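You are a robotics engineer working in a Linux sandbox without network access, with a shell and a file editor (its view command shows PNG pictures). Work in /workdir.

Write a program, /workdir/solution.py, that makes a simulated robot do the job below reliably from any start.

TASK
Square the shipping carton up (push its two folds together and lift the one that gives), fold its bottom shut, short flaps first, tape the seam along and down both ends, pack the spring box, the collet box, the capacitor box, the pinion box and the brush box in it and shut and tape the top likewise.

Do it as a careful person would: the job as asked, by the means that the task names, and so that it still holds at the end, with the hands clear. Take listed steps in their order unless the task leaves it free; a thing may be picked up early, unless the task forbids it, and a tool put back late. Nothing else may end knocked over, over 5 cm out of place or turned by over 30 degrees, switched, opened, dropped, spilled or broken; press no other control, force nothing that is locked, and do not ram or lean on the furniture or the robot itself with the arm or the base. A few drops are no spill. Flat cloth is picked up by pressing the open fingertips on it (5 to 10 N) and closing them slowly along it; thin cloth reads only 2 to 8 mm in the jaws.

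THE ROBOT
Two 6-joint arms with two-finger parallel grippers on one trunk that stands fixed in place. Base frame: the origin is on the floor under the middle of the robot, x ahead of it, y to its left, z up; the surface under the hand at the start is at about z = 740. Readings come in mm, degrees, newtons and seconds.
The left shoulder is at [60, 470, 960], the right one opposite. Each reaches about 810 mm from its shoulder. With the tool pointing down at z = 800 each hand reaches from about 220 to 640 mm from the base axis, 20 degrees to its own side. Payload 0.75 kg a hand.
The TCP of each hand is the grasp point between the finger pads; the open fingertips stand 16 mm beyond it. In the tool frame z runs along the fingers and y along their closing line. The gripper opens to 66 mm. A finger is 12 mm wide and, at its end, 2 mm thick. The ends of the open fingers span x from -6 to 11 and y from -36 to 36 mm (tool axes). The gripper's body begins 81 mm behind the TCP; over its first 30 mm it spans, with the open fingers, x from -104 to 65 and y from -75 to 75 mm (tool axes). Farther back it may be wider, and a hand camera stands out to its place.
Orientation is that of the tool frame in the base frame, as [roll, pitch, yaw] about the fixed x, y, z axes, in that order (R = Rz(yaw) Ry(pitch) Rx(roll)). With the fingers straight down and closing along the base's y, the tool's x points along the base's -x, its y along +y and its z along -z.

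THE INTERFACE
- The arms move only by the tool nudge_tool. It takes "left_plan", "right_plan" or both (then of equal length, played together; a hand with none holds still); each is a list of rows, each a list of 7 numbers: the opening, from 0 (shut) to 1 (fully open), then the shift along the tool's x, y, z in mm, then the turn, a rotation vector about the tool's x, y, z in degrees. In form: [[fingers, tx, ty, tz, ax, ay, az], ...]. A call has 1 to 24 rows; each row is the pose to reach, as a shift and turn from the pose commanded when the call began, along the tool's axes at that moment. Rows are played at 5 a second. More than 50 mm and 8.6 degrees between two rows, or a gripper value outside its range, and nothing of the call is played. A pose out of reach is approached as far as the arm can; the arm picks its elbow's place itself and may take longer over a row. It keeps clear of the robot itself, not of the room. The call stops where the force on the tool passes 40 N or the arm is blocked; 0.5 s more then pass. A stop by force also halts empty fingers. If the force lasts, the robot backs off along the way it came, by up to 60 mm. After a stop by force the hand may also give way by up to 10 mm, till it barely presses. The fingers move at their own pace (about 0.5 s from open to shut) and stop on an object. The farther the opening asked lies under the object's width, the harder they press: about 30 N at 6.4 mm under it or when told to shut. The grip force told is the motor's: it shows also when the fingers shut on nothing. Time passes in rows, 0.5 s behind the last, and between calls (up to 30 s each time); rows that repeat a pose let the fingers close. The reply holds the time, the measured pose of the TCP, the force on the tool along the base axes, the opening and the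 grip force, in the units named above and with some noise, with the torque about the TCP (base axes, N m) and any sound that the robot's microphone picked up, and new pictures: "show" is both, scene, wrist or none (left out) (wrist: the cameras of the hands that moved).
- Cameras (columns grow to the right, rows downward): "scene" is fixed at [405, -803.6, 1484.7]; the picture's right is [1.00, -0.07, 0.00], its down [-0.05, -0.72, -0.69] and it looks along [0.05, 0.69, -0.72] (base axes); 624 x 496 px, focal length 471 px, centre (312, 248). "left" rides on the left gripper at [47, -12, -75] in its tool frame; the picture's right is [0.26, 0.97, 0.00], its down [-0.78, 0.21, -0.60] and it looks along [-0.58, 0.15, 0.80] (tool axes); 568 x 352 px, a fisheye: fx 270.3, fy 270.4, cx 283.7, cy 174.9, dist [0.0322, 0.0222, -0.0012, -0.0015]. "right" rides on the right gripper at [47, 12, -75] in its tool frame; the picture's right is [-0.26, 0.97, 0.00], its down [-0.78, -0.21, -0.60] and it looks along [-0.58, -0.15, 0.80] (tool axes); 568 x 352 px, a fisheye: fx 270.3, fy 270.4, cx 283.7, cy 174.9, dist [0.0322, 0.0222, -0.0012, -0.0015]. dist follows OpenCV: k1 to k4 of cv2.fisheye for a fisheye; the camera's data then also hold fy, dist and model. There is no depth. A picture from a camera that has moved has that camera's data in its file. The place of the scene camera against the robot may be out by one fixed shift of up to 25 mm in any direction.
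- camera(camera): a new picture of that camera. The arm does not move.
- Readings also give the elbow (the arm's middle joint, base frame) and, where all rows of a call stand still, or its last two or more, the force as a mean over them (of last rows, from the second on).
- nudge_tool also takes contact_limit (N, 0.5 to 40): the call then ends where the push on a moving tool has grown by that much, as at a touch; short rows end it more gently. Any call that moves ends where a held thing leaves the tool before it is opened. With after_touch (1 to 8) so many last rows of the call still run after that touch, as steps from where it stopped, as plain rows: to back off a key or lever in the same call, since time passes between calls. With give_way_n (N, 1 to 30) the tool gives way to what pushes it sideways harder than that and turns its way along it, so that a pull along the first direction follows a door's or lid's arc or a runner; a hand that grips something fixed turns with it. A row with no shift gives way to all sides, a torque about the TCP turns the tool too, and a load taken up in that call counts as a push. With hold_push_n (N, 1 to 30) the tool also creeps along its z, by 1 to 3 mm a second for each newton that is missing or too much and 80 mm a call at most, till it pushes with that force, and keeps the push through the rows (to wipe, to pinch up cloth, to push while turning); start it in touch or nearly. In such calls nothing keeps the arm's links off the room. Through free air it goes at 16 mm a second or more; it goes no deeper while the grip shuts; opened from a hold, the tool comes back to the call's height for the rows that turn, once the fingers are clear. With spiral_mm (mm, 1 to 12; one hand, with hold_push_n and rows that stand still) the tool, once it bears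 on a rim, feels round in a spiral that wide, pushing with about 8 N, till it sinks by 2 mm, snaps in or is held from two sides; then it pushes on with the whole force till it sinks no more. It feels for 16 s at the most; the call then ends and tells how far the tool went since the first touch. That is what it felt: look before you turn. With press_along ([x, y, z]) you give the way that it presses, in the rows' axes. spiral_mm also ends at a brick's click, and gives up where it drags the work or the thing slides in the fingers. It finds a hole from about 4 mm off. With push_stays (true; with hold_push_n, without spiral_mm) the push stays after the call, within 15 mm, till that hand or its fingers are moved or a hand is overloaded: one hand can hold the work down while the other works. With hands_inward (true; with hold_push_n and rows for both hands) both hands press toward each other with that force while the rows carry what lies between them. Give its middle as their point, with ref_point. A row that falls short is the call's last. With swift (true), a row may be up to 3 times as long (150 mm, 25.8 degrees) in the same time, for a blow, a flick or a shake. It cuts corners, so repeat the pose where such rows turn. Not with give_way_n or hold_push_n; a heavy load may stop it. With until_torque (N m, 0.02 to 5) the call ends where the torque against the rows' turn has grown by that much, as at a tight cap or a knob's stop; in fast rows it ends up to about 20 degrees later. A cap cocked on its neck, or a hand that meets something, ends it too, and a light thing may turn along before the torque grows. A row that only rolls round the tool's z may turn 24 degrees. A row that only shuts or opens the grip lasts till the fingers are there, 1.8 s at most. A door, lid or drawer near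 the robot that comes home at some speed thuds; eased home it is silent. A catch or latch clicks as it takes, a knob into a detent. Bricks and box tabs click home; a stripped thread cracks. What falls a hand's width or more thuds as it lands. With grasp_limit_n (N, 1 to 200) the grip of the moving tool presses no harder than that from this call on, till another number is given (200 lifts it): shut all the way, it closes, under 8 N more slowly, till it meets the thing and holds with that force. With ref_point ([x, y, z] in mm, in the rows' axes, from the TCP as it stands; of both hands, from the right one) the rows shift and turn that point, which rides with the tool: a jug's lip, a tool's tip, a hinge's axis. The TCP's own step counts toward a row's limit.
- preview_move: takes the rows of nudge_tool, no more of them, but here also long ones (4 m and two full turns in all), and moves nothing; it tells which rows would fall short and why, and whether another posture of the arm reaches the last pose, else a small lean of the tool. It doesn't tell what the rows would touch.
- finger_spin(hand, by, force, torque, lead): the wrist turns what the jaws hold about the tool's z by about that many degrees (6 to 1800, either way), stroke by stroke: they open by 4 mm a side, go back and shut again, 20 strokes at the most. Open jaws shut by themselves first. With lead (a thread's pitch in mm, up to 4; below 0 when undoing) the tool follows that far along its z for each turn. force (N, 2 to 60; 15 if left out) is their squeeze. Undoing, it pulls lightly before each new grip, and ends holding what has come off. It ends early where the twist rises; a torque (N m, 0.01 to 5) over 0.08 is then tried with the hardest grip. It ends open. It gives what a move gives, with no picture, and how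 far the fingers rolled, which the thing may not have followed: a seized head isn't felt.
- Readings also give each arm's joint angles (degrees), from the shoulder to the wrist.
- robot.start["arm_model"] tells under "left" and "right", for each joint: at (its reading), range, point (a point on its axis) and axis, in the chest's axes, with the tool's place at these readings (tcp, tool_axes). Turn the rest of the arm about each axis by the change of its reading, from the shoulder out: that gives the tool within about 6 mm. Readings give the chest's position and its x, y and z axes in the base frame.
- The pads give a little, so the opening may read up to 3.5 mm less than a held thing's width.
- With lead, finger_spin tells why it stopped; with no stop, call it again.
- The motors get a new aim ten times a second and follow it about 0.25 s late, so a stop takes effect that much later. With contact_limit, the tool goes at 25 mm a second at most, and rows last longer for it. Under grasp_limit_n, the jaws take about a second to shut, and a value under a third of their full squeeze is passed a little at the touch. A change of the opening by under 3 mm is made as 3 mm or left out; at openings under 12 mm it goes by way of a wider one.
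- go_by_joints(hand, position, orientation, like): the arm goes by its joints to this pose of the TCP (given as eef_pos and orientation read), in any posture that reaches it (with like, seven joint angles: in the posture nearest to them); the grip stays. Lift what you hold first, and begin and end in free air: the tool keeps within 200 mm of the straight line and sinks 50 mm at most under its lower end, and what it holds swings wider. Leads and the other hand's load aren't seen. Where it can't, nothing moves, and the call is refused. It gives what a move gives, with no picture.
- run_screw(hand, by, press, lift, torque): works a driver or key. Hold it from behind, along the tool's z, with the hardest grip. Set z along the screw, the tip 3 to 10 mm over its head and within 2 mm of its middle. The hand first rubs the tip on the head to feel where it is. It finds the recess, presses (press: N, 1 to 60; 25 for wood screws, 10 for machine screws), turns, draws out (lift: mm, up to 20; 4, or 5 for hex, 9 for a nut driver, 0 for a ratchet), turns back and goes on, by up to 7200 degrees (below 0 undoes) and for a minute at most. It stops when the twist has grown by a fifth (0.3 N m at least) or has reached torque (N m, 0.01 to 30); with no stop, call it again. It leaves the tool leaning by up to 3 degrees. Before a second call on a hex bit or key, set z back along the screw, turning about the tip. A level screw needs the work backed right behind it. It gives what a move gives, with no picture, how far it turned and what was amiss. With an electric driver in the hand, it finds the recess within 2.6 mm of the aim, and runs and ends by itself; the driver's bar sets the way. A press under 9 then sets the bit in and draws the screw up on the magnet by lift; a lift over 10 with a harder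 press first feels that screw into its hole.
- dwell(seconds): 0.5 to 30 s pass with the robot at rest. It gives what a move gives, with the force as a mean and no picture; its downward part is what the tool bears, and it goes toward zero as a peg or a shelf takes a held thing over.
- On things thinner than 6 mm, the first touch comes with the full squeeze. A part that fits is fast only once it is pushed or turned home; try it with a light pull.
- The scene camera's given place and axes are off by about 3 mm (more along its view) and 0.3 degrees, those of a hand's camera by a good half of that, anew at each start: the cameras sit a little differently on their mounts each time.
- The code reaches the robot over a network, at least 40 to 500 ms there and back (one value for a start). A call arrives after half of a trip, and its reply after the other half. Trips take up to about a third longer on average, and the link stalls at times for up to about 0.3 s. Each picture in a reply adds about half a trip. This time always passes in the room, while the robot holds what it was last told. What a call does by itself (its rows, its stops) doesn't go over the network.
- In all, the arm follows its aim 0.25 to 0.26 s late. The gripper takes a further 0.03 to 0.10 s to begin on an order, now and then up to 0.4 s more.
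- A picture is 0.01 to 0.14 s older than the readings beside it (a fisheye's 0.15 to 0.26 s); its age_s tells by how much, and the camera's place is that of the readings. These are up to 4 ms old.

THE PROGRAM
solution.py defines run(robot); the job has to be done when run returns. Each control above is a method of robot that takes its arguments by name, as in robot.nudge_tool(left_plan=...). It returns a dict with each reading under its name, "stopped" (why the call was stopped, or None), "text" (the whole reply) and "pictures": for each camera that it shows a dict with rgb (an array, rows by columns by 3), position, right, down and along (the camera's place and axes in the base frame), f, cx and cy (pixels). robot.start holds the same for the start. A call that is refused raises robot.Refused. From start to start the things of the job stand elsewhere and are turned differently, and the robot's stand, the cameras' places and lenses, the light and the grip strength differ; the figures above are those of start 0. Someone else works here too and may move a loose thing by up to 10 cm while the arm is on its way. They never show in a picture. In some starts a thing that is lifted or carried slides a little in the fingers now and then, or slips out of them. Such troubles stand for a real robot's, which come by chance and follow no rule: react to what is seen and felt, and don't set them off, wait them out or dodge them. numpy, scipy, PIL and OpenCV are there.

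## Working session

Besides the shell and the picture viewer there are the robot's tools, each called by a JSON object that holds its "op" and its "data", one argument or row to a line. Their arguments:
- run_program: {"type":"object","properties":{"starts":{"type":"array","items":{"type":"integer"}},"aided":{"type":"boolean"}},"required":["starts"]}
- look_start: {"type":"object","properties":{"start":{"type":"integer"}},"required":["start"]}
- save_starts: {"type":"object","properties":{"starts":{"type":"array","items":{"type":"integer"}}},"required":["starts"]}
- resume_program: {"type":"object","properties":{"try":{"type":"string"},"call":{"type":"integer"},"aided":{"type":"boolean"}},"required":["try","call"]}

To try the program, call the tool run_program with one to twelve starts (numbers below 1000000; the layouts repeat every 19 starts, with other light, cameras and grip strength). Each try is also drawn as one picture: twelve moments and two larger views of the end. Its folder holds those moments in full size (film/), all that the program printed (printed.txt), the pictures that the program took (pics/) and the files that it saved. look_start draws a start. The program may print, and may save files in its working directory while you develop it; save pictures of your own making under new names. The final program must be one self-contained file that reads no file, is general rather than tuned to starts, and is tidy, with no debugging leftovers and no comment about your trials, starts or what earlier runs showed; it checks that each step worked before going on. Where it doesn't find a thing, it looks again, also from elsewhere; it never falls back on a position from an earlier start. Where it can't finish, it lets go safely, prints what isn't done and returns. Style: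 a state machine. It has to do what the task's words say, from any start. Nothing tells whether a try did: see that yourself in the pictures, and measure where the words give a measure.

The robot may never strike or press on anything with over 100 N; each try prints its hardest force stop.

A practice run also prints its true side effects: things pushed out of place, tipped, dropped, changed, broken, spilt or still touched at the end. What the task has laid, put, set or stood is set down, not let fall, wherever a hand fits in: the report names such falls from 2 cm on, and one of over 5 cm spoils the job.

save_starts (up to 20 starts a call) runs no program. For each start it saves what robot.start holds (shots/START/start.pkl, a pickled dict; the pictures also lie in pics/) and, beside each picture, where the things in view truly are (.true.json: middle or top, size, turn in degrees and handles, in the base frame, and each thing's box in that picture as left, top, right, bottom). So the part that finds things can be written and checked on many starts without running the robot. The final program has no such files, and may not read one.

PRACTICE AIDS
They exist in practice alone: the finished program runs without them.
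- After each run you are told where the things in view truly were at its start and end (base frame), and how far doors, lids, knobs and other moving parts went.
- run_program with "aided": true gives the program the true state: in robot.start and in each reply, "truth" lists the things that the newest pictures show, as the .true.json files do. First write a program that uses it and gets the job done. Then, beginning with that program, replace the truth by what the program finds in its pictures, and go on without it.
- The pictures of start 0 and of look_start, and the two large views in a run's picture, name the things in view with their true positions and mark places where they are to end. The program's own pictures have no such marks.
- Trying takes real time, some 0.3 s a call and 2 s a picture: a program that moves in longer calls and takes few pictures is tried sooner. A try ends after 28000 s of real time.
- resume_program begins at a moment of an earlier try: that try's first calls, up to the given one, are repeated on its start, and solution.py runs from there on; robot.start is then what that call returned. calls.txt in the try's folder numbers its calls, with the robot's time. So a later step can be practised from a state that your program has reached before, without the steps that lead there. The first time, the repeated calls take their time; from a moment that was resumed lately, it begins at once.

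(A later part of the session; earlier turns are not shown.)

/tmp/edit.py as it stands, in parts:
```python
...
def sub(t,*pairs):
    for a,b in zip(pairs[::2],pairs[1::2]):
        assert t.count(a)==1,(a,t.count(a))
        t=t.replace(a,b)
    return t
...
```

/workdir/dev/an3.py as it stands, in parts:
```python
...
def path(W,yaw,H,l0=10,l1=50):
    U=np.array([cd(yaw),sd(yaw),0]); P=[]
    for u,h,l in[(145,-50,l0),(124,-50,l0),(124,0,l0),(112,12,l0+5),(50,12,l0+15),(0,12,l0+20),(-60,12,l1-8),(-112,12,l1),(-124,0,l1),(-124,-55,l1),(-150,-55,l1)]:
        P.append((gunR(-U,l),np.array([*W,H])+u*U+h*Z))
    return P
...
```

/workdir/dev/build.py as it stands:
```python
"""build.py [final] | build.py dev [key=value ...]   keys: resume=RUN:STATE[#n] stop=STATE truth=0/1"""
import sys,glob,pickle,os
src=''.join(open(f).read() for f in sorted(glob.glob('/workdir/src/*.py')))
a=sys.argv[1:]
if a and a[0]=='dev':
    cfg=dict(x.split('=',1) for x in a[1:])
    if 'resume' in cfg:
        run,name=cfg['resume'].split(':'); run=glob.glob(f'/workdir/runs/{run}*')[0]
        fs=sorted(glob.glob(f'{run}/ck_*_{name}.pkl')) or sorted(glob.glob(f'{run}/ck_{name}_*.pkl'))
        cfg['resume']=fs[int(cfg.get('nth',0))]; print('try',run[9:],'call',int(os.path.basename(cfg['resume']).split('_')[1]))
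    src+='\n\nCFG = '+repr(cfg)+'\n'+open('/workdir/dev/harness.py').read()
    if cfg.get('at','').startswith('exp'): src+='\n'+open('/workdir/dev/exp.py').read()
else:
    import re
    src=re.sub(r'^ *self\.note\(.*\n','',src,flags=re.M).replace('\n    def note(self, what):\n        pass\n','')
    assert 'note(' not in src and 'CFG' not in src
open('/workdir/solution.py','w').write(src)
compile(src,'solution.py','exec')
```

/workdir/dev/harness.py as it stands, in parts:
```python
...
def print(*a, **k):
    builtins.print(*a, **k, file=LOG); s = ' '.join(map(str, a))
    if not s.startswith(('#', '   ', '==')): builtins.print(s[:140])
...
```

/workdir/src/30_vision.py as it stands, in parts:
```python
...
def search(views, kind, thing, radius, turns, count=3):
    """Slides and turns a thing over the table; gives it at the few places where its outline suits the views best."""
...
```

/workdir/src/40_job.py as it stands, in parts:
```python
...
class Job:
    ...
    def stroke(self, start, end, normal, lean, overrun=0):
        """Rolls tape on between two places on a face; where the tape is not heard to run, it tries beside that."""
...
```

View /tmp/m.png

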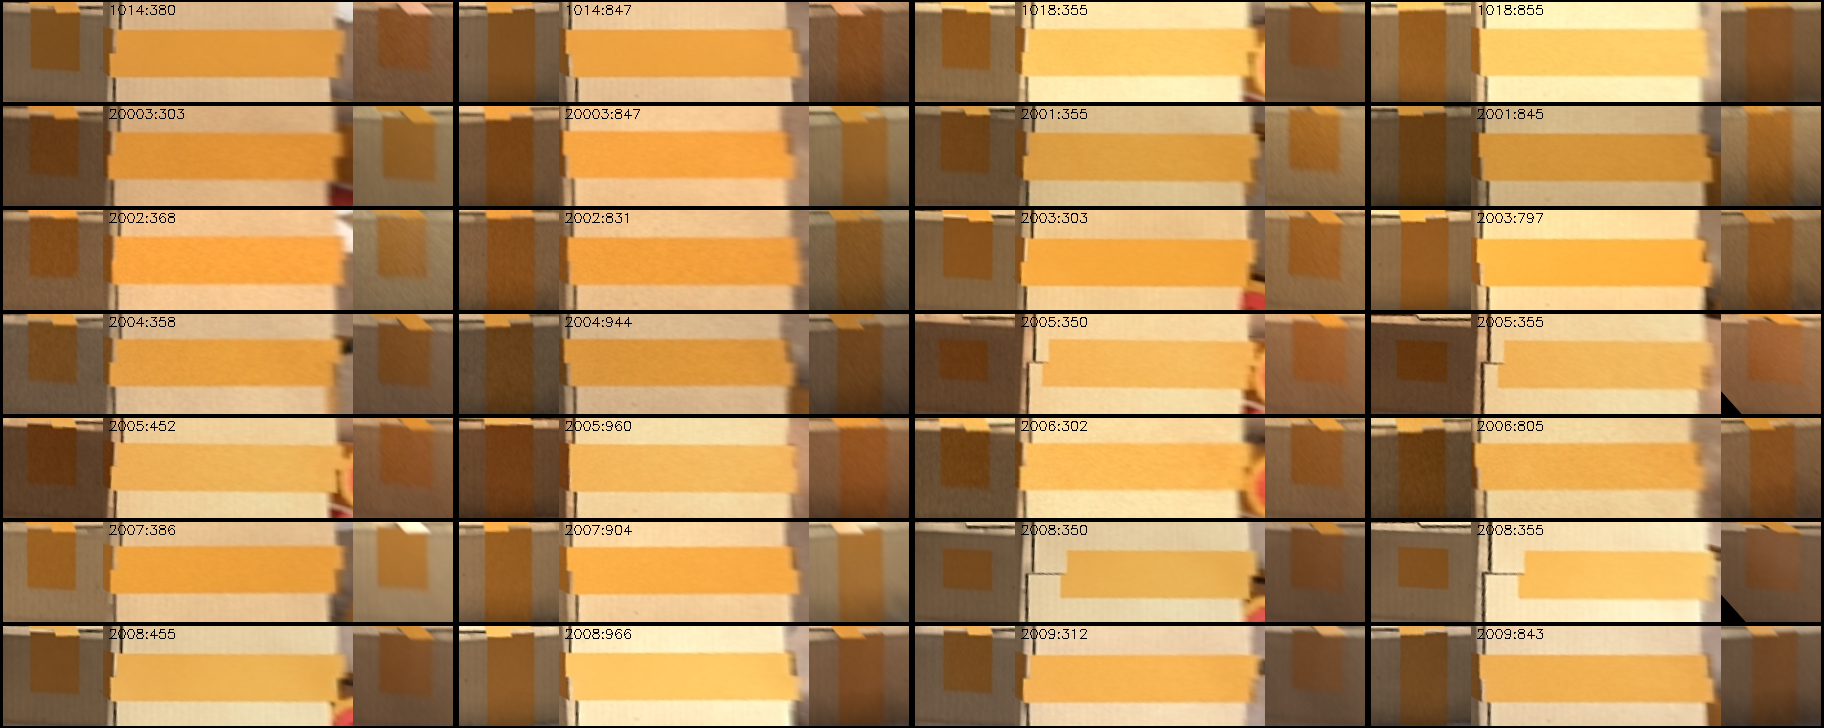

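```bash
cd /workdir; cat > dev/lateral.py <<'E'
import glob,re,sys,numpy as np
from collections import defaultdict
D=defaultdict(list)
for pat in sys.argv[1:]:
  for f in sorted(glob.glob(f'/workdir/runs/{pat}*/log.txt')):
    state=None;stroke=0;first=True;nth=0
    for l in open(f):
        if l.startswith('=='):
            state=l.split()[-1]; stroke=0; first=True; seen=set()
            if state=='tape': nth+=1; again=False
        if state=='tape':
            z=re.search(r'C\[\s*(-?\d+)\s+(-?\d+)\s+(-?\d+)\]',l)
            if z and l.startswith('#'): zz=int(z.group(3))
            m=re.match(r"#\d+ (\S+).*roller\[\s*(-?\d+)\s+(-?\d+)\s+(-?\d+)\]",l)
            if not m: continue
            w,x,y,z=m.group(1),*map(int,m.groups()[1:])
            side='bottom' if zz>830 else 'top'
            if w=="('pressed',":
                s=re.search(r'array\(\[\s*(\S+),\s*(\S+),',l)
                again=abs(float(s.group(2)))>5
            if w in("('pressed',",'rolled') and not again:
                key=('wall+' if x>0 else 'wall-')+(' start' if w!='rolled' else ' end') if z<-8 else 'top %4d'%(round(x/40)*40)+(' p' if w!='rolled' else '')
                D[side,key].append(y)
for k in sorted(D):
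    a=np.array(D[k])
    if len(a)>8: print(k,len(a),'mean %.1f sd %.1f'%(a.mean(),a.std()),a.min(),a.max())
E
python dev/lateral.py 111_ 112_ 113_ 120_; echo; python dev/lateral.py 113_ 120_
```

```text
('bottom', 'top    0') 110 mean -5.7 sd 4.3 -16 3
('bottom', 'top   40') 54 mean -3.4 sd 3.7 -11 4
('bottom', 'top   40 p') 53 mean -4.7 sd 3.8 -13 4
('bottom', 'top   80') 55 mean -3.3 sd 3.9 -14 7
('bottom', 'top   80 p') 54 mean -3.0 sd 3.9 -15 5
('bottom', 'top  -40') 53 mean -6.1 sd 4.2 -15 4
('bottom', 'top  -80') 53 mean -5.5 sd 4.1 -14 5
('bottom', 'wall+ end') 54 mean -1.1 sd 3.7 -12 9
('bottom', 'wall+ start') 54 mean 0.7 sd 3.8 -10 11
('bottom', 'wall- end') 53 mean -3.6 sd 7.2 -20 11
('bottom', 'wall- start') 53 mean -3.2 sd 7.0 -21 10
('top', 'top    0') 88 mean -4.4 sd 3.5 -13 4
('top', 'top    0 p') 11 mean -3.3 sd 3.2 -9 1
('top', 'top   40') 48 mean -4.0 sd 3.4 -13 4
('top', 'top   40 p') 36 mean -1.4 sd 3.0 -7 5
('top', 'top   80') 46 mean -3.7 sd 3.5 -12 5
('top', 'top   80 p') 47 mean -3.4 sd 3.5 -11 3
('top', 'top  -40') 49 mean -4.7 sd 3.2 -13 3
('top', 'top  -80') 51 mean -4.3 sd 3.6 -12 5
('top', 'wall+ end') 47 mean -1.0 sd 3.2 -10 5
('top', 'wall+ start') 47 mean 0.7 sd 4.0 -10 7
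('top', 'wall- end') 47 mean -2.1 sd 4.4 -15 7
('top', 'wall- start') 47 mean -0.5 sd 4.2 -11 7

('bottom', 'top    0') 54 mean -7.3 sd 4.1 -16 1
('bottom', 'top   40') 26 mean -4.7 sd 3.6 -11 1
('bottom', 'top   40 p') 27 mean -5.9 sd 4.0 -13 4
('bottom', 'top   80') 27 mean -4.6 sd 4.1 -14 3
('bottom', 'top   80 p') 27 mean -4.2 sd 4.3 -15 4
('bottom', 'top  -40') 25 mean -8.1 sd 4.1 -15 0
('bottom', 'top  -80') 25 mean -7.0 sd 3.9 -14 2
('bottom', 'wall+ end') 26 mean -1.6 sd 3.9 -9 8
('bottom', 'wall+ start') 26 mean -0.2 sd 3.5 -5 9
('bottom', 'wall- end') 25 mean -6.0 sd 8.2 -20 9
('bottom', 'wall- start') 25 mean -5.5 sd 8.1 -21 10
('top', 'top    0') 45 mean -5.0 sd 3.3 -13 3
('top', 'top   40') 24 mean -4.0 sd 4.0 -13 4
('top', 'top   40 p') 18 mean -1.7 sd 2.8 -7 4
('top', 'top   80') 24 mean -4.5 sd 3.5 -12 1
('top', 'top   80 p') 24 mean -4.0 sd 3.9 -11 2
('top', 'top  -40') 25 mean -5.1 sd 3.4 -13 2
('top', 'top  -80') 26 mean -4.4 sd 3.5 -10 5
('top', 'wall+ end') 24 mean -1.8 sd 3.5 -10 4
('top', 'wall+ start') 24 mean -0.2 sd 4.5 -10 6
('top', 'wall- end') 24 mean -2.6 sd 3.9 -13 6
('top', 'wall- start') 24 mean -1.1 sd 4.2 -11 6
```

```bash
cd /workdir; python - <<'E'
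import sys; sys.path.insert(0,'/workdir/dev'); from ed import F
F('40').sub("self.stroke([end - 20, 0, 0], [5, 0, 0], Z, 12)","self.stroke([end - 20, 3, 0], [5, 4, 0], Z, 12)",
 "self.stroke([20, 0, 0], [18 - end, 0, 0], Z, 12, overrun=20)","self.stroke([20, 4, 0], [18 - end, 5, 0], Z, 12, overrun=20)",
 "self.stroke([-end, -2, -18], [-end, -2, -38], -X, 55, overrun=5)","self.stroke([-end, 0, -18], [-end, 0, -38], -X, 55, overrun=5)")
E
grep -n "self.stroke" src/40_job.py; sed -n 1,75p src/15_things.py | grep -n -i "gun\|ROLLER" ; grep -n -A32 "^class Gun" src/15_things.py; python dev/build.py dev
```

```text
995:        self.stroke([end, 0, -49], [end, 0, -18], X, 8, overrun=24)
997:        self.stroke([end - 20, 3, 0], [5, 4, 0], Z, 12)
1000:        self.stroke([20, 4, 0], [18 - end, 5, 0], Z, 12, overrun=20)
1002:        self.stroke([-end, 0, -18], [-end, 0, -38], -X, 55, overrun=5)
99:class Gun(namedtuple("Gun", "pose")):
100-    """The tape gun, in a frame whose x runs from the handle to the roller and whose z is along the roller."""
101-
102-    ON_SIDE, WEIGHT = 29.0, 5.0
103-    ROLLER, ROLLER_RADIUS = np.array([141.5, -50.5, 0]), 12.0
104-    BALLS = np.array([[42, 8, 0, 58], [130, -45, 0, 32], [-40, -17, 0, 25], [-130, -17, 0, 25]], float)
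105-
106-    def moved(self, pose):
107-        return self._replace(pose=pose)
108-
109-    def blocks(self):
110-        """The coloured parts: the handle, and the roll as eight slices."""
111-        roll = [Block(self.pose @ upright([37, 11, 2], 22.5 * i), np.array([51.0, 10.1, 24])) for i in range(8)]
112-        return [Block(self.pose @ upright([-89.5, -15.5, 1], 0), np.array([64.0, 10, 18]))] + roll
113-
114-    @staticmethod
115-    def grip(slope):
116-        """The hand's pose in the gun's frame."""
117-        return Pose(np.array([-50.0, -17, -10]), axes(X * cos(slope) - Z * sin(slope), X))
118-
119-    def bulk(self):
120-        return self.blocks()[:1] + [Block(self.pose @ upright([60, 0, 0], 0), np.array([94.0, 63, 29]))]
121-
122-
123-class Handle(Gun):
124-    """What a hand's camera sees of the tape gun from close by."""
125-
126-    def blocks(self):
127-        return [Block(self.pose @ upright([-86.5, -17, 1], 0), np.array([62.0, 10, 18]))]
128-
129-
130-BOXES = {"spring": (60, 40, 26), "collet": (70, 42, 30), "capacitor": (66, 46, 32), "pinion": (50, 50, 36),
131-         "brush": (56, 36, 24)}
```

{"op": "run_program", "data": {
  "starts": [2005,2008,2010,2011,2012,2013,2014,2015,2016,2017,2018,2019],
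  "aided": true
}}

```text
start 2005: the program ran to its end; ended at 2010 s after 824 calls; force stops 0; side effects: none; picture: runs/121_start2005/film.png
truly, at the start (base frame, mm): shipping carton middle [471.0, -106.0, 742.0], turned -86.0 degrees; spring box middle [365.0, 93.0, 753.0], turned -57.0 degrees; shipping carton inside top [429.0, -108.0, 818.0], turned -86.0 degrees; collet box middle [280.0, 202.0, 755.0], turned -97.0 degrees; capacitor box middle [365.0, 192.0, 756.0], turned -81.0 degrees; pinion box middle [465.0, 216.0, 758.0], turned 149.0 degrees; brush box middle [578.0, 66.0, 752.0], turned 164.0 degrees; shipping carton left bottom flap middle [387.0, -76.0, 748.0], turned to 0.0 degrees (shut 90.0, open 0.0); shipping carton front bottom flap middle [385.0, -111.0, 742.0], turned to 0.0 degrees (shut 90.0, open 0.0); shipping carton back bottom flap middle [395.0, -261.0, 751.0], turned to 0.0 degrees (shut 90.0, open 0.0); shipping carton left wall middle [469.0, -71.0, 748.0], turned to 2.0 degrees (shut 90.0, open 0.0); shipping carton back wall middle [481.0, -255.0, 751.0], turned to 178.0 degrees (shut 90.0, open 0.0); shipping carton left top flap middle [551.0, -65.0, 748.0], turned to 0.0 degrees (shut 90.0, open 0.0); shipping carton front top flap middle [558.0, -100.0, 742.0], turned to 0.0 degrees (shut 90.0, open 0.0); shipping carton back top flap middle [567.0, -250.0, 751.0], turned to 0.0 degrees (shut 90.0, open 0.0)
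truly, at the end (base frame, mm): shipping carton middle [491.0, -95.0, 790.0], turned -39.0 degrees; shipping carton inside top [443.0, -154.0, 748.0], turned -39.0 degrees
truly, parts that move: shipping carton left bottom flap turns from 90 (shut) to 0 (open) degrees: 0 at the start, -3.7 to 142.9 on the way, 89.7 at the end; shipping carton front bottom flap turns from 90 (shut) to 0 (open) degrees: 0 at the start, -1.5 to 90.3 on the way, 90 at the end; shipping carton back bottom flap turns from 90 (shut) to 0 (open) degrees: 0 at the start, -5.3 to 90.3 on the way, 90 at the end; shipping carton left wall turns from 90 (shut) to 0 (open) degrees: 2 at the start, 2 to 135 on the way, 89.5 at the end; shipping carton back wall turns from 90 (shut) to 0 (open) degrees: 178 at the start, 45 to 178 on the way, 90.5 at the end; shipping carton left top flap turns from 90 (shut) to 0 (open) degrees: 0 at the start, -1.4 to 142.5 on the way, 90 at the end; shipping carton front top flap turns from 90 (shut) to 0 (open) degrees: 0 at the start, -108.9 to 90.3 on the way, 90.3 at the end; shipping carton back top flap turns from 90 (shut) to 0 (open) degrees: 0 at the start, -99.6 to 90.3 on the way, 90 at the end
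seek: a box is not in sight
The carton is packed, shut and taped.
end r=1034 cpu=76

start 2008: the program ran to its end; ended at 2186 s after 889 calls; force stops 0; side effects: none; picture: runs/121_start2008/film.png
truly, at the start (base frame, mm): shipping carton middle [468.0, -157.0, 742.0], turned -81.0 degrees; spring box middle [299.0, 15.0, 753.0], turned -166.0 degrees; shipping carton inside top [426.0, -164.0, 818.0], turned -81.0 degrees; collet box middle [334.0, 137.0, 755.0], turned 130.0 degrees; capacitor box middle [383.0, 19.0, 756.0], turned -81.0 degrees; pinion box middle [474.0, 189.0, 758.0], turned -179.0 degrees; brush box middle [493.0, 88.0, 752.0], turned -100.0 degrees; shipping carton front bottom flap middle [382.0, -171.0, 742.0], turned to 0.0 degrees (shut 90.0, open 0.0); shipping carton left bottom flap middle [381.0, -135.0, 748.0], turned to 0.0 degrees (shut 90.0, open 0.0); shipping carton back bottom flap middle [406.0, -319.0, 751.0], turned to 0.0 degrees (shut 90.0, open 0.0); shipping carton left wall middle [462.0, -122.0, 748.0], turned to 2.0 degrees (shut 90.0, open 0.0); shipping carton back wall middle [491.0, -305.0, 751.0], turned to 178.0 degrees (shut 90.0, open 0.0); shipping carton left top flap middle [544.0, -110.0, 748.0], turned to 0.0 degrees (shut 90.0, open 0.0); shipping carton front top flap middle [553.0, -144.0, 742.0], turned to 0.0 degrees (shut 90.0, open 0.0); shipping carton back top flap middle [576.0, -292.0, 751.0], turned to 0.0 degrees (shut 90.0, open 0.0); red tape gun middle [552.0, -537.0, 769.0], turned 14.0 degrees
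truly, at the end (base frame, mm): shipping carton middle [476.0, -112.0, 790.0], turned -45.0 degrees; shipping carton inside top [422.0, -165.0, 748.0], turned -45.0 degrees
truly, parts that move: shipping carton front bottom flap turns from 90 (shut) to 0 (open) degrees: 0 at the start, -1.5 to 90.3 on the way, 90 at the end; shipping carton left bottom flap turns from 90 (shut) to 0 (open) degrees: 0 at the start, -2.9 to 142.6 on the way, 89.7 at the end; shipping carton back bottom flap turns from 90 (shut) to 0 (open) degrees: 0 at the start, -7.9 to 90.3 on the way, 90 at the end; shipping carton left wall turns from 90 (shut) to 0 (open) degrees: 2 at the start, 2 to 135 on the way, 88.4 at the end; shipping carton back wall turns from 90 (shut) to 0 (open) degrees: 178 at the start, 45 to 178 on the way, 91.6 at the end; shipping carton left top flap turns from 90 (shut) to 0 (open) degrees: 0 at the start, -2.4 to 142.5 on the way, 90 at the end; shipping carton front top flap turns from 90 (shut) to 0 (open) degrees: 0 at the start, -111.8 to 90.4 on the way, 90.3 at the end; shipping carton back top flap turns from 90 (shut) to 0 (open) degrees: 0 at the start, -97.8 to 90.4 on the way, 90.1 at the end
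!! STOP 837 stopped in row 13 (right hand): the held thing left the tool; the commanded pose is now the measured one
put_gun: stopped in row 13 (right hand): the held thing left the tool; the commanded pose is now the measured one
The carton is packed, shut and taped.
end r=1098 cpu=77

start 2010: the program ran to its end; ended at 2321 s after 870 calls; force stops 0; side effects: none; picture: runs/121_start2010/film.png
truly, at the start (base frame, mm): spring box middle [331.0, 90.0, 753.0], turned 2.0 degrees; shipping carton inside top [428.0, -155.0, 818.0], turned -75.0 degrees; collet box middle [566.0, 96.0, 755.0], turned 117.0 degrees; capacitor box middle [478.0, 195.0, 756.0], turned -23.0 degrees; pinion box middle [328.0, 183.0, 758.0], turned -26.0 degrees; brush box middle [438.0, 68.0, 752.0], turned 55.0 degrees; shipping carton left bottom flap middle [380.0, -131.0, 748.0], turned to 0.0 degrees (shut 90.0, open 0.0); shipping carton front bottom flap middle [385.0, -166.0, 742.0], turned to 0.0 degrees (shut 90.0, open 0.0); shipping carton left wall middle [459.0, -110.0, 748.0], turned to 2.0 degrees (shut 90.0, open 0.0); shipping carton back bottom flap middle [424.0, -311.0, 751.0], turned to 0.0 degrees (shut 90.0, open 0.0); shipping carton back wall middle [507.0, -288.0, 751.0], turned to 178.0 degrees (shut 90.0, open 0.0); shipping carton right bottom flap middle [437.0, -344.0, 744.0], turned to -0.0 degrees (shut 90.0, open 0.0); shipping carton left top flap middle [539.0, -88.0, 748.0], turned to 0.0 degrees (shut 90.0, open 0.0); shipping carton front top flap middle [552.0, -121.0, 742.0], turned to 0.0 degrees (shut 90.0, open 0.0); shipping carton right wall middle [517.0, -322.0, 744.0], turned to 2.0 degrees (shut 90.0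, open 0.0); shipping carton back top flap middle [591.0, -266.0, 751.0], turned to 0.0 degrees (shut 90.0, open 0.0)
truly, at the end (base frame, mm): shipping carton middle [505.0, -92.0, 790.0], turned -42.0 degrees; shipping carton inside top [454.0, -149.0, 748.0], turned -42.0 degrees
truly, parts that move: shipping carton left bottom flap turns from 90 (shut) to 0 (open) degrees: 0 at the start, -1.4 to 143 on the way, 89.7 at the end; shipping carton front bottom flap turns from 90 (shut) to 0 (open) degrees: 0 at the start, -1.5 to 90.3 on the way, 90 at the end; shipping carton left wall turns from 90 (shut) to 0 (open) degrees: 2 at the start, 2 to 135 on the way, 88.6 at the end; shipping carton back bottom flap turns from 90 (shut) to 0 (open) degrees: 0 at the start, -4.3 to 90.3 on the way, 90 at the end; shipping carton back wall turns from 90 (shut) to 0 (open) degrees: 178 at the start, 45 to 178 on the way, 91.4 at the end; shipping carton right bottom flap turns from 90 (shut) to 0 (open) degrees: -0 at the start, -3.5 to 142.4 on the way, 89.7 at the end; shipping carton left top flap turns from 90 (shut) to 0 (open) degrees: 0 at the start, -0.2 to 142.5 on the way, 90 at the end; shipping carton front top flap turns from 90 (shut) to 0 (open) degrees: 0 at the start, -88.5 to 90.3 on the way, 90.3 at the end
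pack: the pinion box is not where it was
pack: the pinion box is not where it was
pack: the pinion box is not where it was
The carton is packed, shut and taped.
end r=1136 cpu=80

start 2011: the program ran to its end; ended at 2165 s after 858 calls; force stops 0; side effects: none; picture: runs/121_start2011/film.png
truly, at the start (base frame, mm): spring box middle [493.0, 232.0, 753.0], turned -134.0 degrees; shipping carton inside top [456.0, -198.0, 818.0], turned -73.0 degrees; collet box middle [298.0, 104.0, 755.0], turned 137.0 degrees; capacitor box middle [464.0, 4.0, 756.0], turned 71.0 degrees; pinion box middle [289.0, 193.0, 758.0], turned 21.0 degrees; brush box middle [348.0, -7.0, 752.0], turned -83.0 degrees; shipping carton back bottom flap middle [458.0, -355.0, 751.0], turned to 0.0 degrees (shut 90.0, open 0.0); shipping carton right bottom flap middle [472.0, -387.0, 744.0], turned to -0.0 degrees (shut 90.0, open 0.0); shipping carton back wall middle [540.0, -329.0, 751.0], turned to 178.0 degrees (shut 90.0, open 0.0); shipping carton front bottom flap middle [414.0, -211.0, 742.0], turned to 0.0 degrees (shut 90.0, open 0.0); shipping carton right wall middle [551.0, -363.0, 744.0], turned to 2.0 degrees (shut 90.0, open 0.0); shipping carton left bottom flap middle [407.0, -177.0, 748.0], turned to 0.0 degrees (shut 90.0, open 0.0); shipping carton left wall middle [486.0, -152.0, 748.0], turned to 2.0 degrees (shut 90.0, open 0.0); shipping carton back top flap middle [623.0, -304.0, 751.0], turned to 0.0 degrees (shut 90.0, open 0.0); shipping carton right top flap middle [630.0, -338.0, 744.0], turned to -0.0 degrees (shut 90.0, open 0.0); shipping carton front top flap middle [579.0, -161.0, 742.0], turned to 0.0 degrees (shut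 90.0, open 0.0)
truly, at the end (base frame, mm): shipping carton middle [502.0, -96.0, 790.0], turned -43.0 degrees; shipping carton inside top [450.0, -152.0, 748.0], turned -43.0 degrees
truly, parts that move: shipping carton back bottom flap turns from 90 (shut) to 0 (open) degrees: 0 at the start, -7.7 to 90.4 on the way, 90 at the end; shipping carton right bottom flap turns from 90 (shut) to 0 (open) degrees: -0 at the start, -2.8 to 145.6 on the way, 89.7 at the end; shipping carton back wall turns from 90 (shut) to 0 (open) degrees: 178 at the start, 45 to 178 on the way, 91.9 at the end; shipping carton front bottom flap turns from 90 (shut) to 0 (open) degrees: 0 at the start, -1.5 to 90.3 on the way, 90 at the end; shipping carton right wall turns from 90 (shut) to 0 (open) degrees: 2 at the start, 2 to 135 on the way, 88.1 at the end; shipping carton left bottom flap turns from 90 (shut) to 0 (open) degrees: 0 at the start, -1.5 to 142.4 on the way, 89.7 at the end; shipping carton left wall turns from 90 (shut) to 0 (open) degrees: 2 at the start, 2 to 135 on the way, 88.1 at the end; shipping carton back top flap turns from 90 (shut) to 0 (open) degrees: 0 at the start, -102 to 90.3 on the way, 90 at the end
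!! 166 left hand out of reach, approached as far as the arm can: row 1 (row 1: the arm can't take that pose from this posture; short by 0.0 
The carton is packed, shut and taped.
end r=1080 cpu=79

start 2012: the program ran to its end; ended at 2396 s after 920 calls; force stops 0; side effects: none; picture: runs/121_start2012/film.png
truly, at the start (base frame, mm): shipping carton middle [362.0, -101.0, 742.0], turned -66.0 degrees; spring box middle [317.0, 106.0, 753.0], turned -157.0 degrees; shipping carton inside top [323.0, -118.0, 818.0], turned -66.0 degrees; collet box middle [554.0, 73.0, 755.0], turned -72.0 degrees; capacitor box middle [430.0, 112.0, 756.0], turned -74.0 degrees; pinion box middle [512.0, 170.0, 758.0], turned 71.0 degrees; brush box middle [421.0, 228.0, 752.0], turned 12.0 degrees; shipping carton left bottom flap middle [272.0, -103.0, 748.0], turned to 0.0 degrees (shut 90.0, open 0.0); shipping carton front bottom flap middle [283.0, -136.0, 742.0], turned to 0.0 degrees (shut 90.0, open 0.0); shipping carton left wall middle [347.0, -69.0, 748.0], turned to 2.0 degrees (shut 90.0, open 0.0); shipping carton back bottom flap middle [344.0, -273.0, 751.0], turned to 0.0 degrees (shut 90.0, open 0.0); shipping carton left top flap middle [423.0, -36.0, 748.0], turned to 0.0 degrees (shut 90.0, open 0.0); shipping carton back wall middle [423.0, -238.0, 751.0], turned to 178.0 degrees (shut 90.0, open 0.0); shipping carton front top flap middle [440.0, -66.0, 742.0], turned to 0.0 degrees (shut 90.0, open 0.0); shipping carton right bottom flap middle [362.0, -304.0, 744.0], turned to -0.0 degrees (shut 90.0, open 0.0); shipping carton right wall middle [437.0, -270.0, 744.0], turned to 2.0 degrees (shut 90.0, open 0.0)
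truly, at the end (base frame, mm): shipping carton middle [499.0, -90.0, 790.0], turned -44.0 degrees; shipping carton inside top [447.0, -146.0, 748.0], turned -44.0 degrees
truly, parts that move: shipping carton left bottom flap turns from 90 (shut) to 0 (open) degrees: 0 at the start, -1.4 to 143.3 on the way, 89.7 at the end; shipping carton front bottom flap turns from 90 (shut) to 0 (open) degrees: 0 at the start, 0 to 90.3 on the way, 90 at the end; shipping carton left wall turns from 90 (shut) to 0 (open) degrees: 2 at the start, 2 to 135 on the way, 88.2 at the end; shipping carton back bottom flap turns from 90 (shut) to 0 (open) degrees: 0 at the start, -6.6 to 90.4 on the way, 90 at the end; shipping carton left top flap turns from 90 (shut) to 0 (open) degrees: 0 at the start, -2.2 to 142.5 on the way, 90 at the end; shipping carton back wall turns from 90 (shut) to 0 (open) degrees: 178 at the start, 45 to 178 on the way, 91.8 at the end; shipping carton front top flap turns from 90 (shut) to 0 (open) degrees: 0 at the start, -88.4 to 90.3 on the way, 90.3 at the end; shipping carton right bottom flap turns from 90 (shut) to 0 (open) degrees: -0 at the start, -3.9 to 143 on the way, 89.7 at the end
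seek: a box is not in sight
!! STOP 65 stopped in row 8 (left hand): the held thing left the tool; the commanded pose is now the measured one
clear: stopped in row 8 (left hand): the held thing left the tool; the commanded pose is now the measured one
clear: the fingers have missed the capacitor box
!! STOP 867 stopped in row 4 (right hand): the held thing left the tool; the commanded pose is now the measured one
put_gun: stopped in row 4 (right hand): the held thing left the tool; the commanded pose is now the measured one
The carton is packed, shut and taped.
end r=1152 cpu=86

start 2013: the program ran to its end; ended at 1968 s after 862 calls; force stops 0; side effects: none; picture: runs/121_start2013/film.png
truly, at the start (base frame, mm): shipping carton middle [463.0, -45.0, 742.0], turned -90.0 degrees; spring box middle [440.0, 269.0, 753.0], turned -82.0 degrees; shipping carton inside top [421.0, -45.0, 818.0], turned -90.0 degrees; collet box middle [370.0, 283.0, 755.0], turned -106.0 degrees; capacitor box middle [462.0, 148.0, 756.0], turned -169.0 degrees; pinion box middle [515.0, 281.0, 758.0], turned -7.0 degrees; brush box middle [593.0, 277.0, 752.0], turned 98.0 degrees; shipping carton back bottom flap middle [376.0, -194.0, 751.0], turned to 0.0 degrees (shut 90.0, open 0.0); shipping carton back wall middle [462.0, -195.0, 751.0], turned to 178.0 degrees (shut 90.0, open 0.0); shipping carton front bottom flap middle [377.0, -44.0, 742.0], turned to 0.0 degrees (shut 90.0, open 0.0); shipping carton left bottom flap middle [381.0, -9.0, 748.0], turned to 0.0 degrees (shut 90.0, open 0.0); shipping carton left wall middle [463.0, -10.0, 748.0], turned to 2.0 degrees (shut 90.0, open 0.0); shipping carton back top flap middle [549.0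, -195.0, 751.0], turned to 0.0 degrees (shut 90.0, open 0.0); shipping carton front top flap middle [550.0, -45.0, 742.0], turned to 0.0 degrees (shut 90.0, open 0.0); shipping carton left top flap middle [546.0, -10.0, 748.0], turned to 0.0 degrees (shut 90.0, open 0.0); red tape gun middle [607.0, -383.0, 769.0], turned 13.0 degrees
truly, at the end (base frame, mm): shipping carton middle [494.0, -100.0, 790.0], turned -42.0 degrees; shipping carton inside top [443.0, -157.0, 748.0], turned -42.0 degrees
truly, parts that move: shipping carton back bottom flap turns from 90 (shut) to 0 (open) degrees: 0 at the start, -10.3 to 90.3 on the way, 90 at the end; shipping carton back wall turns from 90 (shut) to 0 (open) degrees: 178 at the start, 45 to 178 on the way, 92 at the end; shipping carton front bottom flap turns from 90 (shut) to 0 (open) degrees: 0 at the start, -1.7 to 90.3 on the way, 90 at the end; shipping carton left bottom flap turns from 90 (shut) to 0 (open) degrees: 0 at the start, -2 to 145.8 on the way, 89.7 at the end; shipping carton left wall turns from 90 (shut) to 0 (open) degrees: 2 at the start, 2 to 135 on the way, 88 at the end; shipping carton back top flap turns from 90 (shut) to 0 (open) degrees: 0 at the start, -100.6 to 90.3 on the way, 90.1 at the end; shipping carton front top flap turns from 90 (shut) to 0 (open) degrees: 0 at the start, -88.7 to 90.3 on the way, 90.3 at the end; shipping carton left top flap turns from 90 (shut) to 0 (open) degrees: 0 at the start, 0 to 142.5 on the way, 90 at the end
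clear: the fingers have missed the capacitor box
The carton is packed, shut and taped.
end r=1022 cpu=77

start 2014: the program ran to its end; ended at 479 s after 180 calls; force stops 0; side effects: none; picture: runs/121_start2014/film.png
truly, at the start (base frame, mm): shipping carton middle [422.0, -254.0, 742.0], turned -56.0 degrees; spring box middle [583.0, 19.0, 753.0], turned 175.0 degrees; shipping carton inside top [387.0, -278.0, 818.0], turned -56.0 degrees; collet box middle [509.0, 152.0, 755.0], turned 123.0 degrees; capacitor box middle [377.0, 64.0, 756.0], turned 170.0 degrees; pinion box middle [358.0, 172.0, 758.0], turned -117.0 degrees; brush box middle [491.0, -15.0, 752.0], turned 129.0 degrees; shipping carton back wall middle [505.0, -379.0, 751.0], turned to 178.0 degrees (shut 90.0, open 0.0); shipping carton left wall middle [402.0, -225.0, 748.0], turned to 2.0 degrees (shut 90.0, open 0.0); shipping carton front bottom flap middle [350.0, -302.0, 742.0], turned to 0.0 degrees (shut 90.0, open 0.0); shipping carton back bottom flap middle [433.0, -427.0, 751.0], turned to 0.0 degrees (shut 90.0, open 0.0); shipping carton left bottom flap middle [334.0, -271.0, 748.0], turned to 0.0 degrees (shut 90.0, open 0.0); shipping carton front top flap middle [494.0, -206.0, 742.0], turned to 0.0 degrees (shut 90.0, open 0.0); shipping carton back top flap middle [577.0, -331.0, 751.0], turned to 0.0 degrees (shut 90.0, open 0.0); shipping carton left top flap middle [471.0, -179.0, 748.0], turned to 0.0 degrees (shut 90.0, open 0.0); red tape gun middle [607.0, -597.0, 769.0], turned 5.0 degrees
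truly, at the end (base frame, mm): shipping carton middle [427.0, -178.0, 742.0], turned -60.0 degrees; spring box middle [512.0, 256.0, 753.0], turned -178.0 degrees; shipping carton inside top [391.0, -199.0, 818.0], turned -60.0 degrees; collet box middle [509.0, 152.0, 755.0], turned 123.0 degrees; capacitor box middle [418.0, 240.0, 756.0], turned 1.0 degrees; pinion box middle [358.0, 172.0, 758.0], turned -117.0 degrees; brush box middle [301.0, 225.0, 752.0], turned 1.0 degrees; shipping carton back bottom flap middle [426.0, -351.0, 751.0], turned to 0.0 degrees (shut 90.0, open 0.0); shipping carton right bottom flap middle [447.0, -380.0, 744.0], turned to -0.0 degrees (shut 90.0, open 0.0)
truly, parts that move: shipping carton back wall turns from 90 (shut) to 0 (open) degrees: 178 at the start, 178 to 178 on the way, 178 at the end; shipping carton left wall turns from 90 (shut) to 0 (open) degrees: 2 at the start, 2 to 2 on the way, 2 at the end; shipping carton front bottom flap turns from 90 (shut) to 0 (open) degrees: 0 at the start, 0 to 0.1 on the way, 0.1 at the end; shipping carton back bottom flap turns from 90 (shut) to 0 (open) degrees: 0 at the start, 0 to 0 on the way, 0 at the end; shipping carton left bottom flap turns from 90 (shut) to 0 (open) degrees: 0 at the start, 0 to 0 on the way, 0 at the end; shipping carton front top flap turns from 90 (shut) to 0 (open) degrees: 0 at the start, 0 to 0 on the way, 0 at the end; shipping carton back top flap turns from 90 (shut) to 0 (open) degrees: 0 at the start, 0 to 0 on the way, 0 at the end; shipping carton left top flap turns from 90 (shut) to 0 (open) degrees: 0 at the start, 0 to 0 on the way, 0 at the end
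Giving up at 'slide': the bottom is not shut and taped; the spring box is not packed; the collet box is not packed; the capacitor box is not
end r=225 cpu=10

start 2015: the program ran to its end; ended at 2099 s after 853 calls; force stops 0; side effects: none; picture: runs/121_start2015/film.png
truly, at the start (base frame, mm): shipping carton middle [499.0, -151.0, 742.0], turned -73.0 degrees; spring box middle [354.0, 261.0, 753.0], turned -102.0 degrees; shipping carton inside top [458.0, -163.0, 818.0], turned -73.0 degrees; collet box middle [385.0, 162.0, 755.0], turned -50.0 degrees; capacitor box middle [387.0, 47.0, 756.0], turned 134.0 degrees; pinion box middle [475.0, 184.0, 758.0], turned 106.0 degrees; brush box middle [551.0, 96.0, 752.0], turned -33.0 degrees; shipping carton left bottom flap middle [410.0, -141.0, 748.0], turned to 0.0 degrees (shut 90.0, open 0.0); shipping carton front bottom flap middle [416.0, -176.0, 742.0], turned to 0.0 degrees (shut 90.0, open 0.0); shipping carton back bottom flap middle [459.0, -319.0, 751.0], turned to 0.0 degrees (shut 90.0, open 0.0); shipping carton left wall middle [489.0, -117.0, 748.0], turned to 2.0 degrees (shut 90.0, open 0.0); shipping carton back wall middle [541.0, -295.0, 751.0], turned to 178.0 degrees (shut 90.0, open 0.0); shipping carton left top flap middle [568.0, -94.0, 748.0], turned to 0.0 degrees (shut 90.0, open 0.0); shipping carton front top flap middle [581.0, -126.0, 742.0], turned to 0.0 degrees (shut 90.0, open 0.0); shipping carton back top flap middle [624.0, -270.0, 751.0], turned to 0.0 degrees (shut 90.0, open 0.0)
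truly, at the end (base frame, mm): shipping carton middle [515.0, -106.0, 790.0], turned -46.0 degrees; shipping carton inside top [460.0, -159.0, 748.0], turned -46.0 degrees
truly, parts that move: shipping carton left bottom flap turns from 90 (shut) to 0 (open) degrees: 0 at the start, -0.8 to 142.8 on the way, 89.7 at the end; shipping carton front bottom flap turns from 90 (shut) to 0 (open) degrees: 0 at the start, -1.5 to 90.3 on the way, 90 at the end; shipping carton back bottom flap turns from 90 (shut) to 0 (open) degrees: 0 at the start, -6 to 90.4 on the way, 90 at the end; shipping carton left wall turns from 90 (shut) to 0 (open) degrees: 2 at the start, 2 to 135 on the way, 88.7 at the end; shipping carton back wall turns from 90 (shut) to 0 (open) degrees: 178 at the start, 45 to 178 on the way, 91.3 at the end; shipping carton left top flap turns from 90 (shut) to 0 (open) degrees: 0 at the start, -0.7 to 142.5 on the way, 90.2 at the end; shipping carton front top flap turns from 90 (shut) to 0 (open) degrees: 0 at the start, -89.8 to 90.7 on the way, 90.3 at the end; shipping carton back top flap turns from 90 (shut) to 0 (open) degrees: 0 at the start, -99.7 to 90.3 on the way, 90 at the end
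The carton is packed, shut and taped.
end r=1064 cpu=79

start 2016: the program ran to its end; ended at 2279 s after 895 calls; force stops 0; side effects: none; picture: runs/121_start2016/film.png
truly, at the start (base frame, mm): shipping carton middle [418.0, -123.0, 742.0], turned -68.0 degrees; spring box middle [561.0, 24.0, 753.0], turned -179.0 degrees; shipping carton inside top [379.0, -138.0, 818.0], turned -68.0 degrees; collet box middle [368.0, 153.0, 755.0], turned -89.0 degrees; capacitor box middle [404.0, 54.0, 756.0], turned 13.0 degrees; pinion box middle [285.0, 187.0, 758.0], turned 83.0 degrees; brush box middle [524.0, 211.0, 752.0], turned -101.0 degrees; shipping carton left bottom flap middle [328.0, -121.0, 748.0], turned to 0.0 degrees (shut 90.0, open 0.0); shipping carton front bottom flap middle [338.0, -155.0, 742.0], turned to 0.0 degrees (shut 90.0, open 0.0); shipping carton left wall middle [405.0, -90.0, 748.0], turned to 2.0 degrees (shut 90.0, open 0.0); shipping carton back bottom flap middle [394.0, -294.0, 751.0], turned to 0.0 degrees (shut 90.0, open 0.0); shipping carton back wall middle [474.0, -262.0, 751.0], turned to 178.0 degrees (shut 90.0, open 0.0); shipping carton left top flap middle [481.0, -59.0, 748.0], turned to 0.0 degrees (shut 90.0, open 0.0); shipping carton front top flap middle [498.0, -90.0, 742.0], turned to 0.0 degrees (shut 90.0, open 0.0); shipping carton back top flap middle [554.0, -230.0, 751.0], turned to 0.0 degrees (shut 90.0, open 0.0); red tape gun middle [562.0, -498.0, 769.0], turned 19.0 degrees
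truly, at the end (base frame, mm): shipping carton middle [484.0, -94.0, 790.0], turned -37.0 degrees; shipping carton inside top [438.0, -155.0, 748.0], turned -37.0 degrees
truly, parts that move: shipping carton left bottom flap turns from 90 (shut) to 0 (open) degrees: 0 at the start, -3.6 to 143.3 on the way, 89.7 at the end; shipping carton front bottom flap turns from 90 (shut) to 0 (open) degrees: 0 at the start, -1.5 to 90.3 on the way, 90 at the end; shipping carton left wall turns from 90 (shut) to 0 (open) degrees: 2 at the start, 2 to 135 on the way, 88.8 at the end; shipping carton back bottom flap turns from 90 (shut) to 0 (open) degrees: 0 at the start, -9.3 to 90.4 on the way, 90 at the end; shipping carton back wall turns from 90 (shut) to 0 (open) degrees: 178 at the start, 45 to 178 on the way, 91.2 at the end; shipping carton left top flap turns from 90 (shut) to 0 (open) degrees: 0 at the start, -1 to 142.5 on the way, 90 at the end; shipping carton front top flap turns from 90 (shut) to 0 (open) degrees: 0 at the start, -89.1 to 90.3 on the way, 90.3 at the end; shipping carton back top flap turns from 90 (shut) to 0 (open) degrees: 0 at the start, -100.1 to 90.3 on the way, 90 at the end
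!! STOP 54 stopped in row 7 (left hand): the held thing left the tool; the commanded pose is now the measured one
clear: stopped in row 7 (left hand): the held thing left the tool; the commanded pose is now the measured one
The carton is packed, shut and taped.
end r=1159 cpu=82

start 2017: the program ran to its end; ended at 2151 s after 873 calls; force stops 0; side effects: none; picture: runs/121_start2017/film.png
truly, at the start (base frame, mm): shipping carton middle [446.0, -96.0, 742.0], turned -85.0 degrees; spring box middle [297.0, 55.0, 753.0], turned -163.0 degrees; shipping carton inside top [404.0, -99.0, 818.0], turned -85.0 degrees; collet box middle [335.0, 126.0, 755.0], turned -10.0 degrees; capacitor box middle [292.0, -123.0, 756.0], turned 103.0 degrees; pinion box middle [427.0, 125.0, 758.0], turned 165.0 degrees; brush box middle [501.0, 120.0, 752.0], turned 69.0 degrees; shipping carton back bottom flap middle [373.0, -253.0, 751.0], turned to 0.0 degrees (shut 90.0, open 0.0); shipping carton back wall middle [459.0, -245.0, 751.0], turned to 178.0 degrees (shut 90.0, open 0.0); shipping carton front bottom flap middle [360.0, -103.0, 742.0], turned to 0.0 degrees (shut 90.0, open 0.0); shipping carton left bottom flap middle [361.0, -68.0, 748.0], turned to 0.0 degrees (shut 90.0, open 0.0); shipping carton left wall middle [443.0, -61.0, 748.0], turned to 2.0 degrees (shut 90.0, open 0.0); shipping carton back top flap middle [545.0, -238.0, 751.0], turned to 0.0 degrees (shut 90.0, open 0.0); shipping carton front top flap middle [532.0, -88.0, 742.0], turned to 0.0 degrees (shut 90.0, open 0.0); shipping carton left top flap middle [525.0, -54.0, 748.0], turned to 0.0 degrees (shut 90.0, open 0.0); leaflet middle [774.0, -221.0,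 873.0], turned -76.0 degrees
truly, at the end (base frame, mm): shipping carton middle [481.0, -111.0, 790.0], turned -39.0 degrees; shipping carton inside top [433.0, -170.0, 748.0], turned -39.0 degrees
truly, parts that move: shipping carton back bottom flap turns from 90 (shut) to 0 (open) degrees: 0 at the start, -7.7 to 90.4 on the way, 90 at the end; shipping carton back wall turns from 90 (shut) to 0 (open) degrees: 178 at the start, 45 to 178 on the way, 91.9 at the end; shipping carton front bottom flap turns from 90 (shut) to 0 (open) degrees: 0 at the start, -1.4 to 90.3 on the way, 90 at the end; shipping carton left bottom flap turns from 90 (shut) to 0 (open) degrees: 0 at the start, -1.7 to 141.7 on the way, 89.7 at the end; shipping carton left wall turns from 90 (shut) to 0 (open) degrees: 2 at the start, 2 to 135 on the way, 88.1 at the end; shipping carton back top flap turns from 90 (shut) to 0 (open) degrees: 0 at the start, -100.6 to 90.3 on the way, 90 at the end; shipping carton front top flap turns from 90 (shut) to 0 (open) degrees: 0 at the start, -112.3 to 90.4 on the way, 90.3 at the end; shipping carton left top flap turns from 90 (shut) to 0 (open) degrees: 0 at the start, -3.1 to 142.5 on the way, 90 at the end
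!! STOP 53 stopped in row 8 (left hand): the held thing left the tool; the commanded pose is now the measured one
clear: stopped in row 8 (left hand): the held thing left the tool; the commanded pose is now the measured one
pack: the fingers have missed the spring box
The carton is packed, shut and taped.
end r=1076 cpu=77

start 2018: the program ran to its end; ended at 2328 s after 874 calls; force stops 0; side effects: none; picture: runs/121_start2018/film.png
truly, at the start (base frame, mm): spring box middle [531.0, 99.0, 753.0], turned -130.0 degrees; shipping carton inside top [429.0, -190.0, 818.0], turned -95.0 degrees; collet box middle [452.0, 55.0, 755.0], turned 92.0 degrees; capacitor box middle [357.0, 45.0, 756.0], turned 25.0 degrees; pinion box middle [302.0, -49.0, 758.0], turned 63.0 degrees; brush box middle [323.0, 176.0, 752.0], turned -115.0 degrees; shipping carton front bottom flap middle [385.0, -186.0, 742.0], turned to 0.0 degrees (shut 90.0, open 0.0); shipping carton back bottom flap middle [373.0, -336.0, 751.0], turned to 0.0 degrees (shut 90.0, open 0.0); shipping carton left bottom flap middle [392.0, -151.0, 748.0], turned to 0.0 degrees (shut 90.0, open 0.0); shipping carton back wall middle [459.0, -343.0, 751.0], turned to 178.0 degrees (shut 90.0, open 0.0); shipping carton left wall middle [474.0, -158.0, 748.0], turned to 2.0 degrees (shut 90.0, open 0.0); shipping carton right bottom flap middle [374.0, -371.0, 744.0], turned to -0.0 degrees (shut 90.0, open 0.0); shipping carton right wall middle [456.0, -378.0, 744.0], turned to 2.0 degrees (shut 90.0, open 0.0); shipping carton front top flap middle [557.0, -200.0, 742.0], turned to 0.0 degrees (shut 90.0, open 0.0); shipping carton back top flap middle [545.0, -350.0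, 751.0], turned to 0.0 degrees (shut 90.0, open 0.0); shipping carton left top flap middle [556.0, -165.0, 748.0], turned to 0.0 degrees (shut 90.0, open 0.0)
truly, at the end (base frame, mm): shipping carton middle [476.0, -108.0, 790.0], turned -39.0 degrees; shipping carton inside top [428.0, -168.0, 748.0], turned -39.0 degrees; red tape gun middle [467.0, -603.0, 769.0], turned 21.0 degrees
truly, parts that move: shipping carton front bottom flap turns from 90 (shut) to 0 (open) degrees: 0 at the start, -1.2 to 90.3 on the way, 90 at the end; shipping carton back bottom flap turns from 90 (shut) to 0 (open) degrees: 0 at the start, -7.5 to 90.3 on the way, 90 at the end; shipping carton left bottom flap turns from 90 (shut) to 0 (open) degrees: 0 at the start, -4.6 to 142.6 on the way, 89.7 at the end; shipping carton back wall turns from 90 (shut) to 0 (open) degrees: 178 at the start, 45 to 178 on the way, 92 at the end; shipping carton left wall turns from 90 (shut) to 0 (open) degrees: 2 at the start, 2 to 135 on the way, 88 at the end; shipping carton right bottom flap turns from 90 (shut) to 0 (open) degrees: -0 at the start, -3.4 to 144.9 on the way, 89.7 at the end; shipping carton right wall turns from 90 (shut) to 0 (open) degrees: 2 at the start, 2 to 135 on the way, 88 at the end; shipping carton front top flap turns from 90 (shut) to 0 (open) degrees: 0 at the start, -89.2 to 90.3 on the way, 90.3 at the end
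seek: a box is not in sight
The carton is packed, shut and taped.
end r=1152 cpu=80

start 2019: the program ran to its end; ended at 1968 s after 847 calls; force stops 0; side effects: none; picture: runs/121_start2019/film.png
truly, at the start (base frame, mm): shipping carton middle [411.0, -121.0, 742.0], turned -48.0 degrees; spring box middle [374.0, 194.0, 753.0], turned 61.0 degrees; shipping carton inside top [380.0, -149.0, 818.0], turned -48.0 degrees; collet box middle [292.0, 251.0, 755.0], turned -73.0 degrees; capacitor box middle [305.0, 105.0, 756.0], turned 89.0 degrees; pinion box middle [607.0, 109.0, 758.0], turned -51.0 degrees; brush box middle [522.0, 89.0, 752.0], turned -60.0 degrees; shipping carton left top flap middle [448.0, -40.0, 748.0], turned to 0.0 degrees (shut 90.0, open 0.0); shipping carton left bottom flap middle [326.0, -151.0, 748.0], turned to 0.0 degrees (shut 90.0, open 0.0); shipping carton front bottom flap middle [347.0, -179.0, 742.0], turned to 0.0 degrees (shut 90.0, open 0.0); shipping carton left wall middle [387.0, -95.0, 748.0], turned to 2.0 degrees (shut 90.0, open 0.0); shipping carton front top flap middle [474.0, -63.0, 742.0], turned to 0.0 degrees (shut 90.0, open 0.0); shipping carton back bottom flap middle [448.0, -290.0, 751.0], turned to 0.0 degrees (shut 90.0, open 0.0); shipping carton back wall middle [512.0, -232.0, 751.0], turned to 178.0 degrees (shut 90.0, open 0.0); shipping carton back top flap middle [576.0, -173.0, 751.0], turned to 0.0 degrees (shut 90.0, open 0.0)
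truly, at the end (base frame, mm): shipping carton middle [486.0, -92.0, 790.0], turned -35.0 degrees; shipping carton inside top [442.0, -154.0, 748.0], turned -35.0 degrees
truly, parts that move: shipping carton left top flap turns from 90 (shut) to 0 (open) degrees: 0 at the start, 0 to 142.5 on the way, 90 at the end; shipping carton left bottom flap turns from 90 (shut) to 0 (open) degrees: 0 at the start, -2.4 to 142.8 on the way, 89.7 at the end; shipping carton front bottom flap turns from 90 (shut) to 0 (open) degrees: 0 at the start, -1 to 90.3 on the way, 90 at the end; shipping carton left wall turns from 90 (shut) to 0 (open) degrees: 2 at the start, 2 to 135 on the way, 89.2 at the end; shipping carton front top flap turns from 90 (shut) to 0 (open) degrees: 0 at the start, -88.5 to 90.4 on the way, 90.3 at the end; shipping carton back bottom flap turns from 90 (shut) to 0 (open) degrees: 0 at the start, -4.4 to 90.3 on the way, 90 at the end; shipping carton back wall turns from 90 (shut) to 0 (open) degrees: 178 at the start, 45 to 178 on the way, 90.8 at the end; shipping carton back top flap turns from 90 (shut) to 0 (open) degrees: 0 at the start, -98.3 to 90.4 on the way, 90.1 at the end
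The carton is packed, shut and taped.
end r=1036 cpu=76
```

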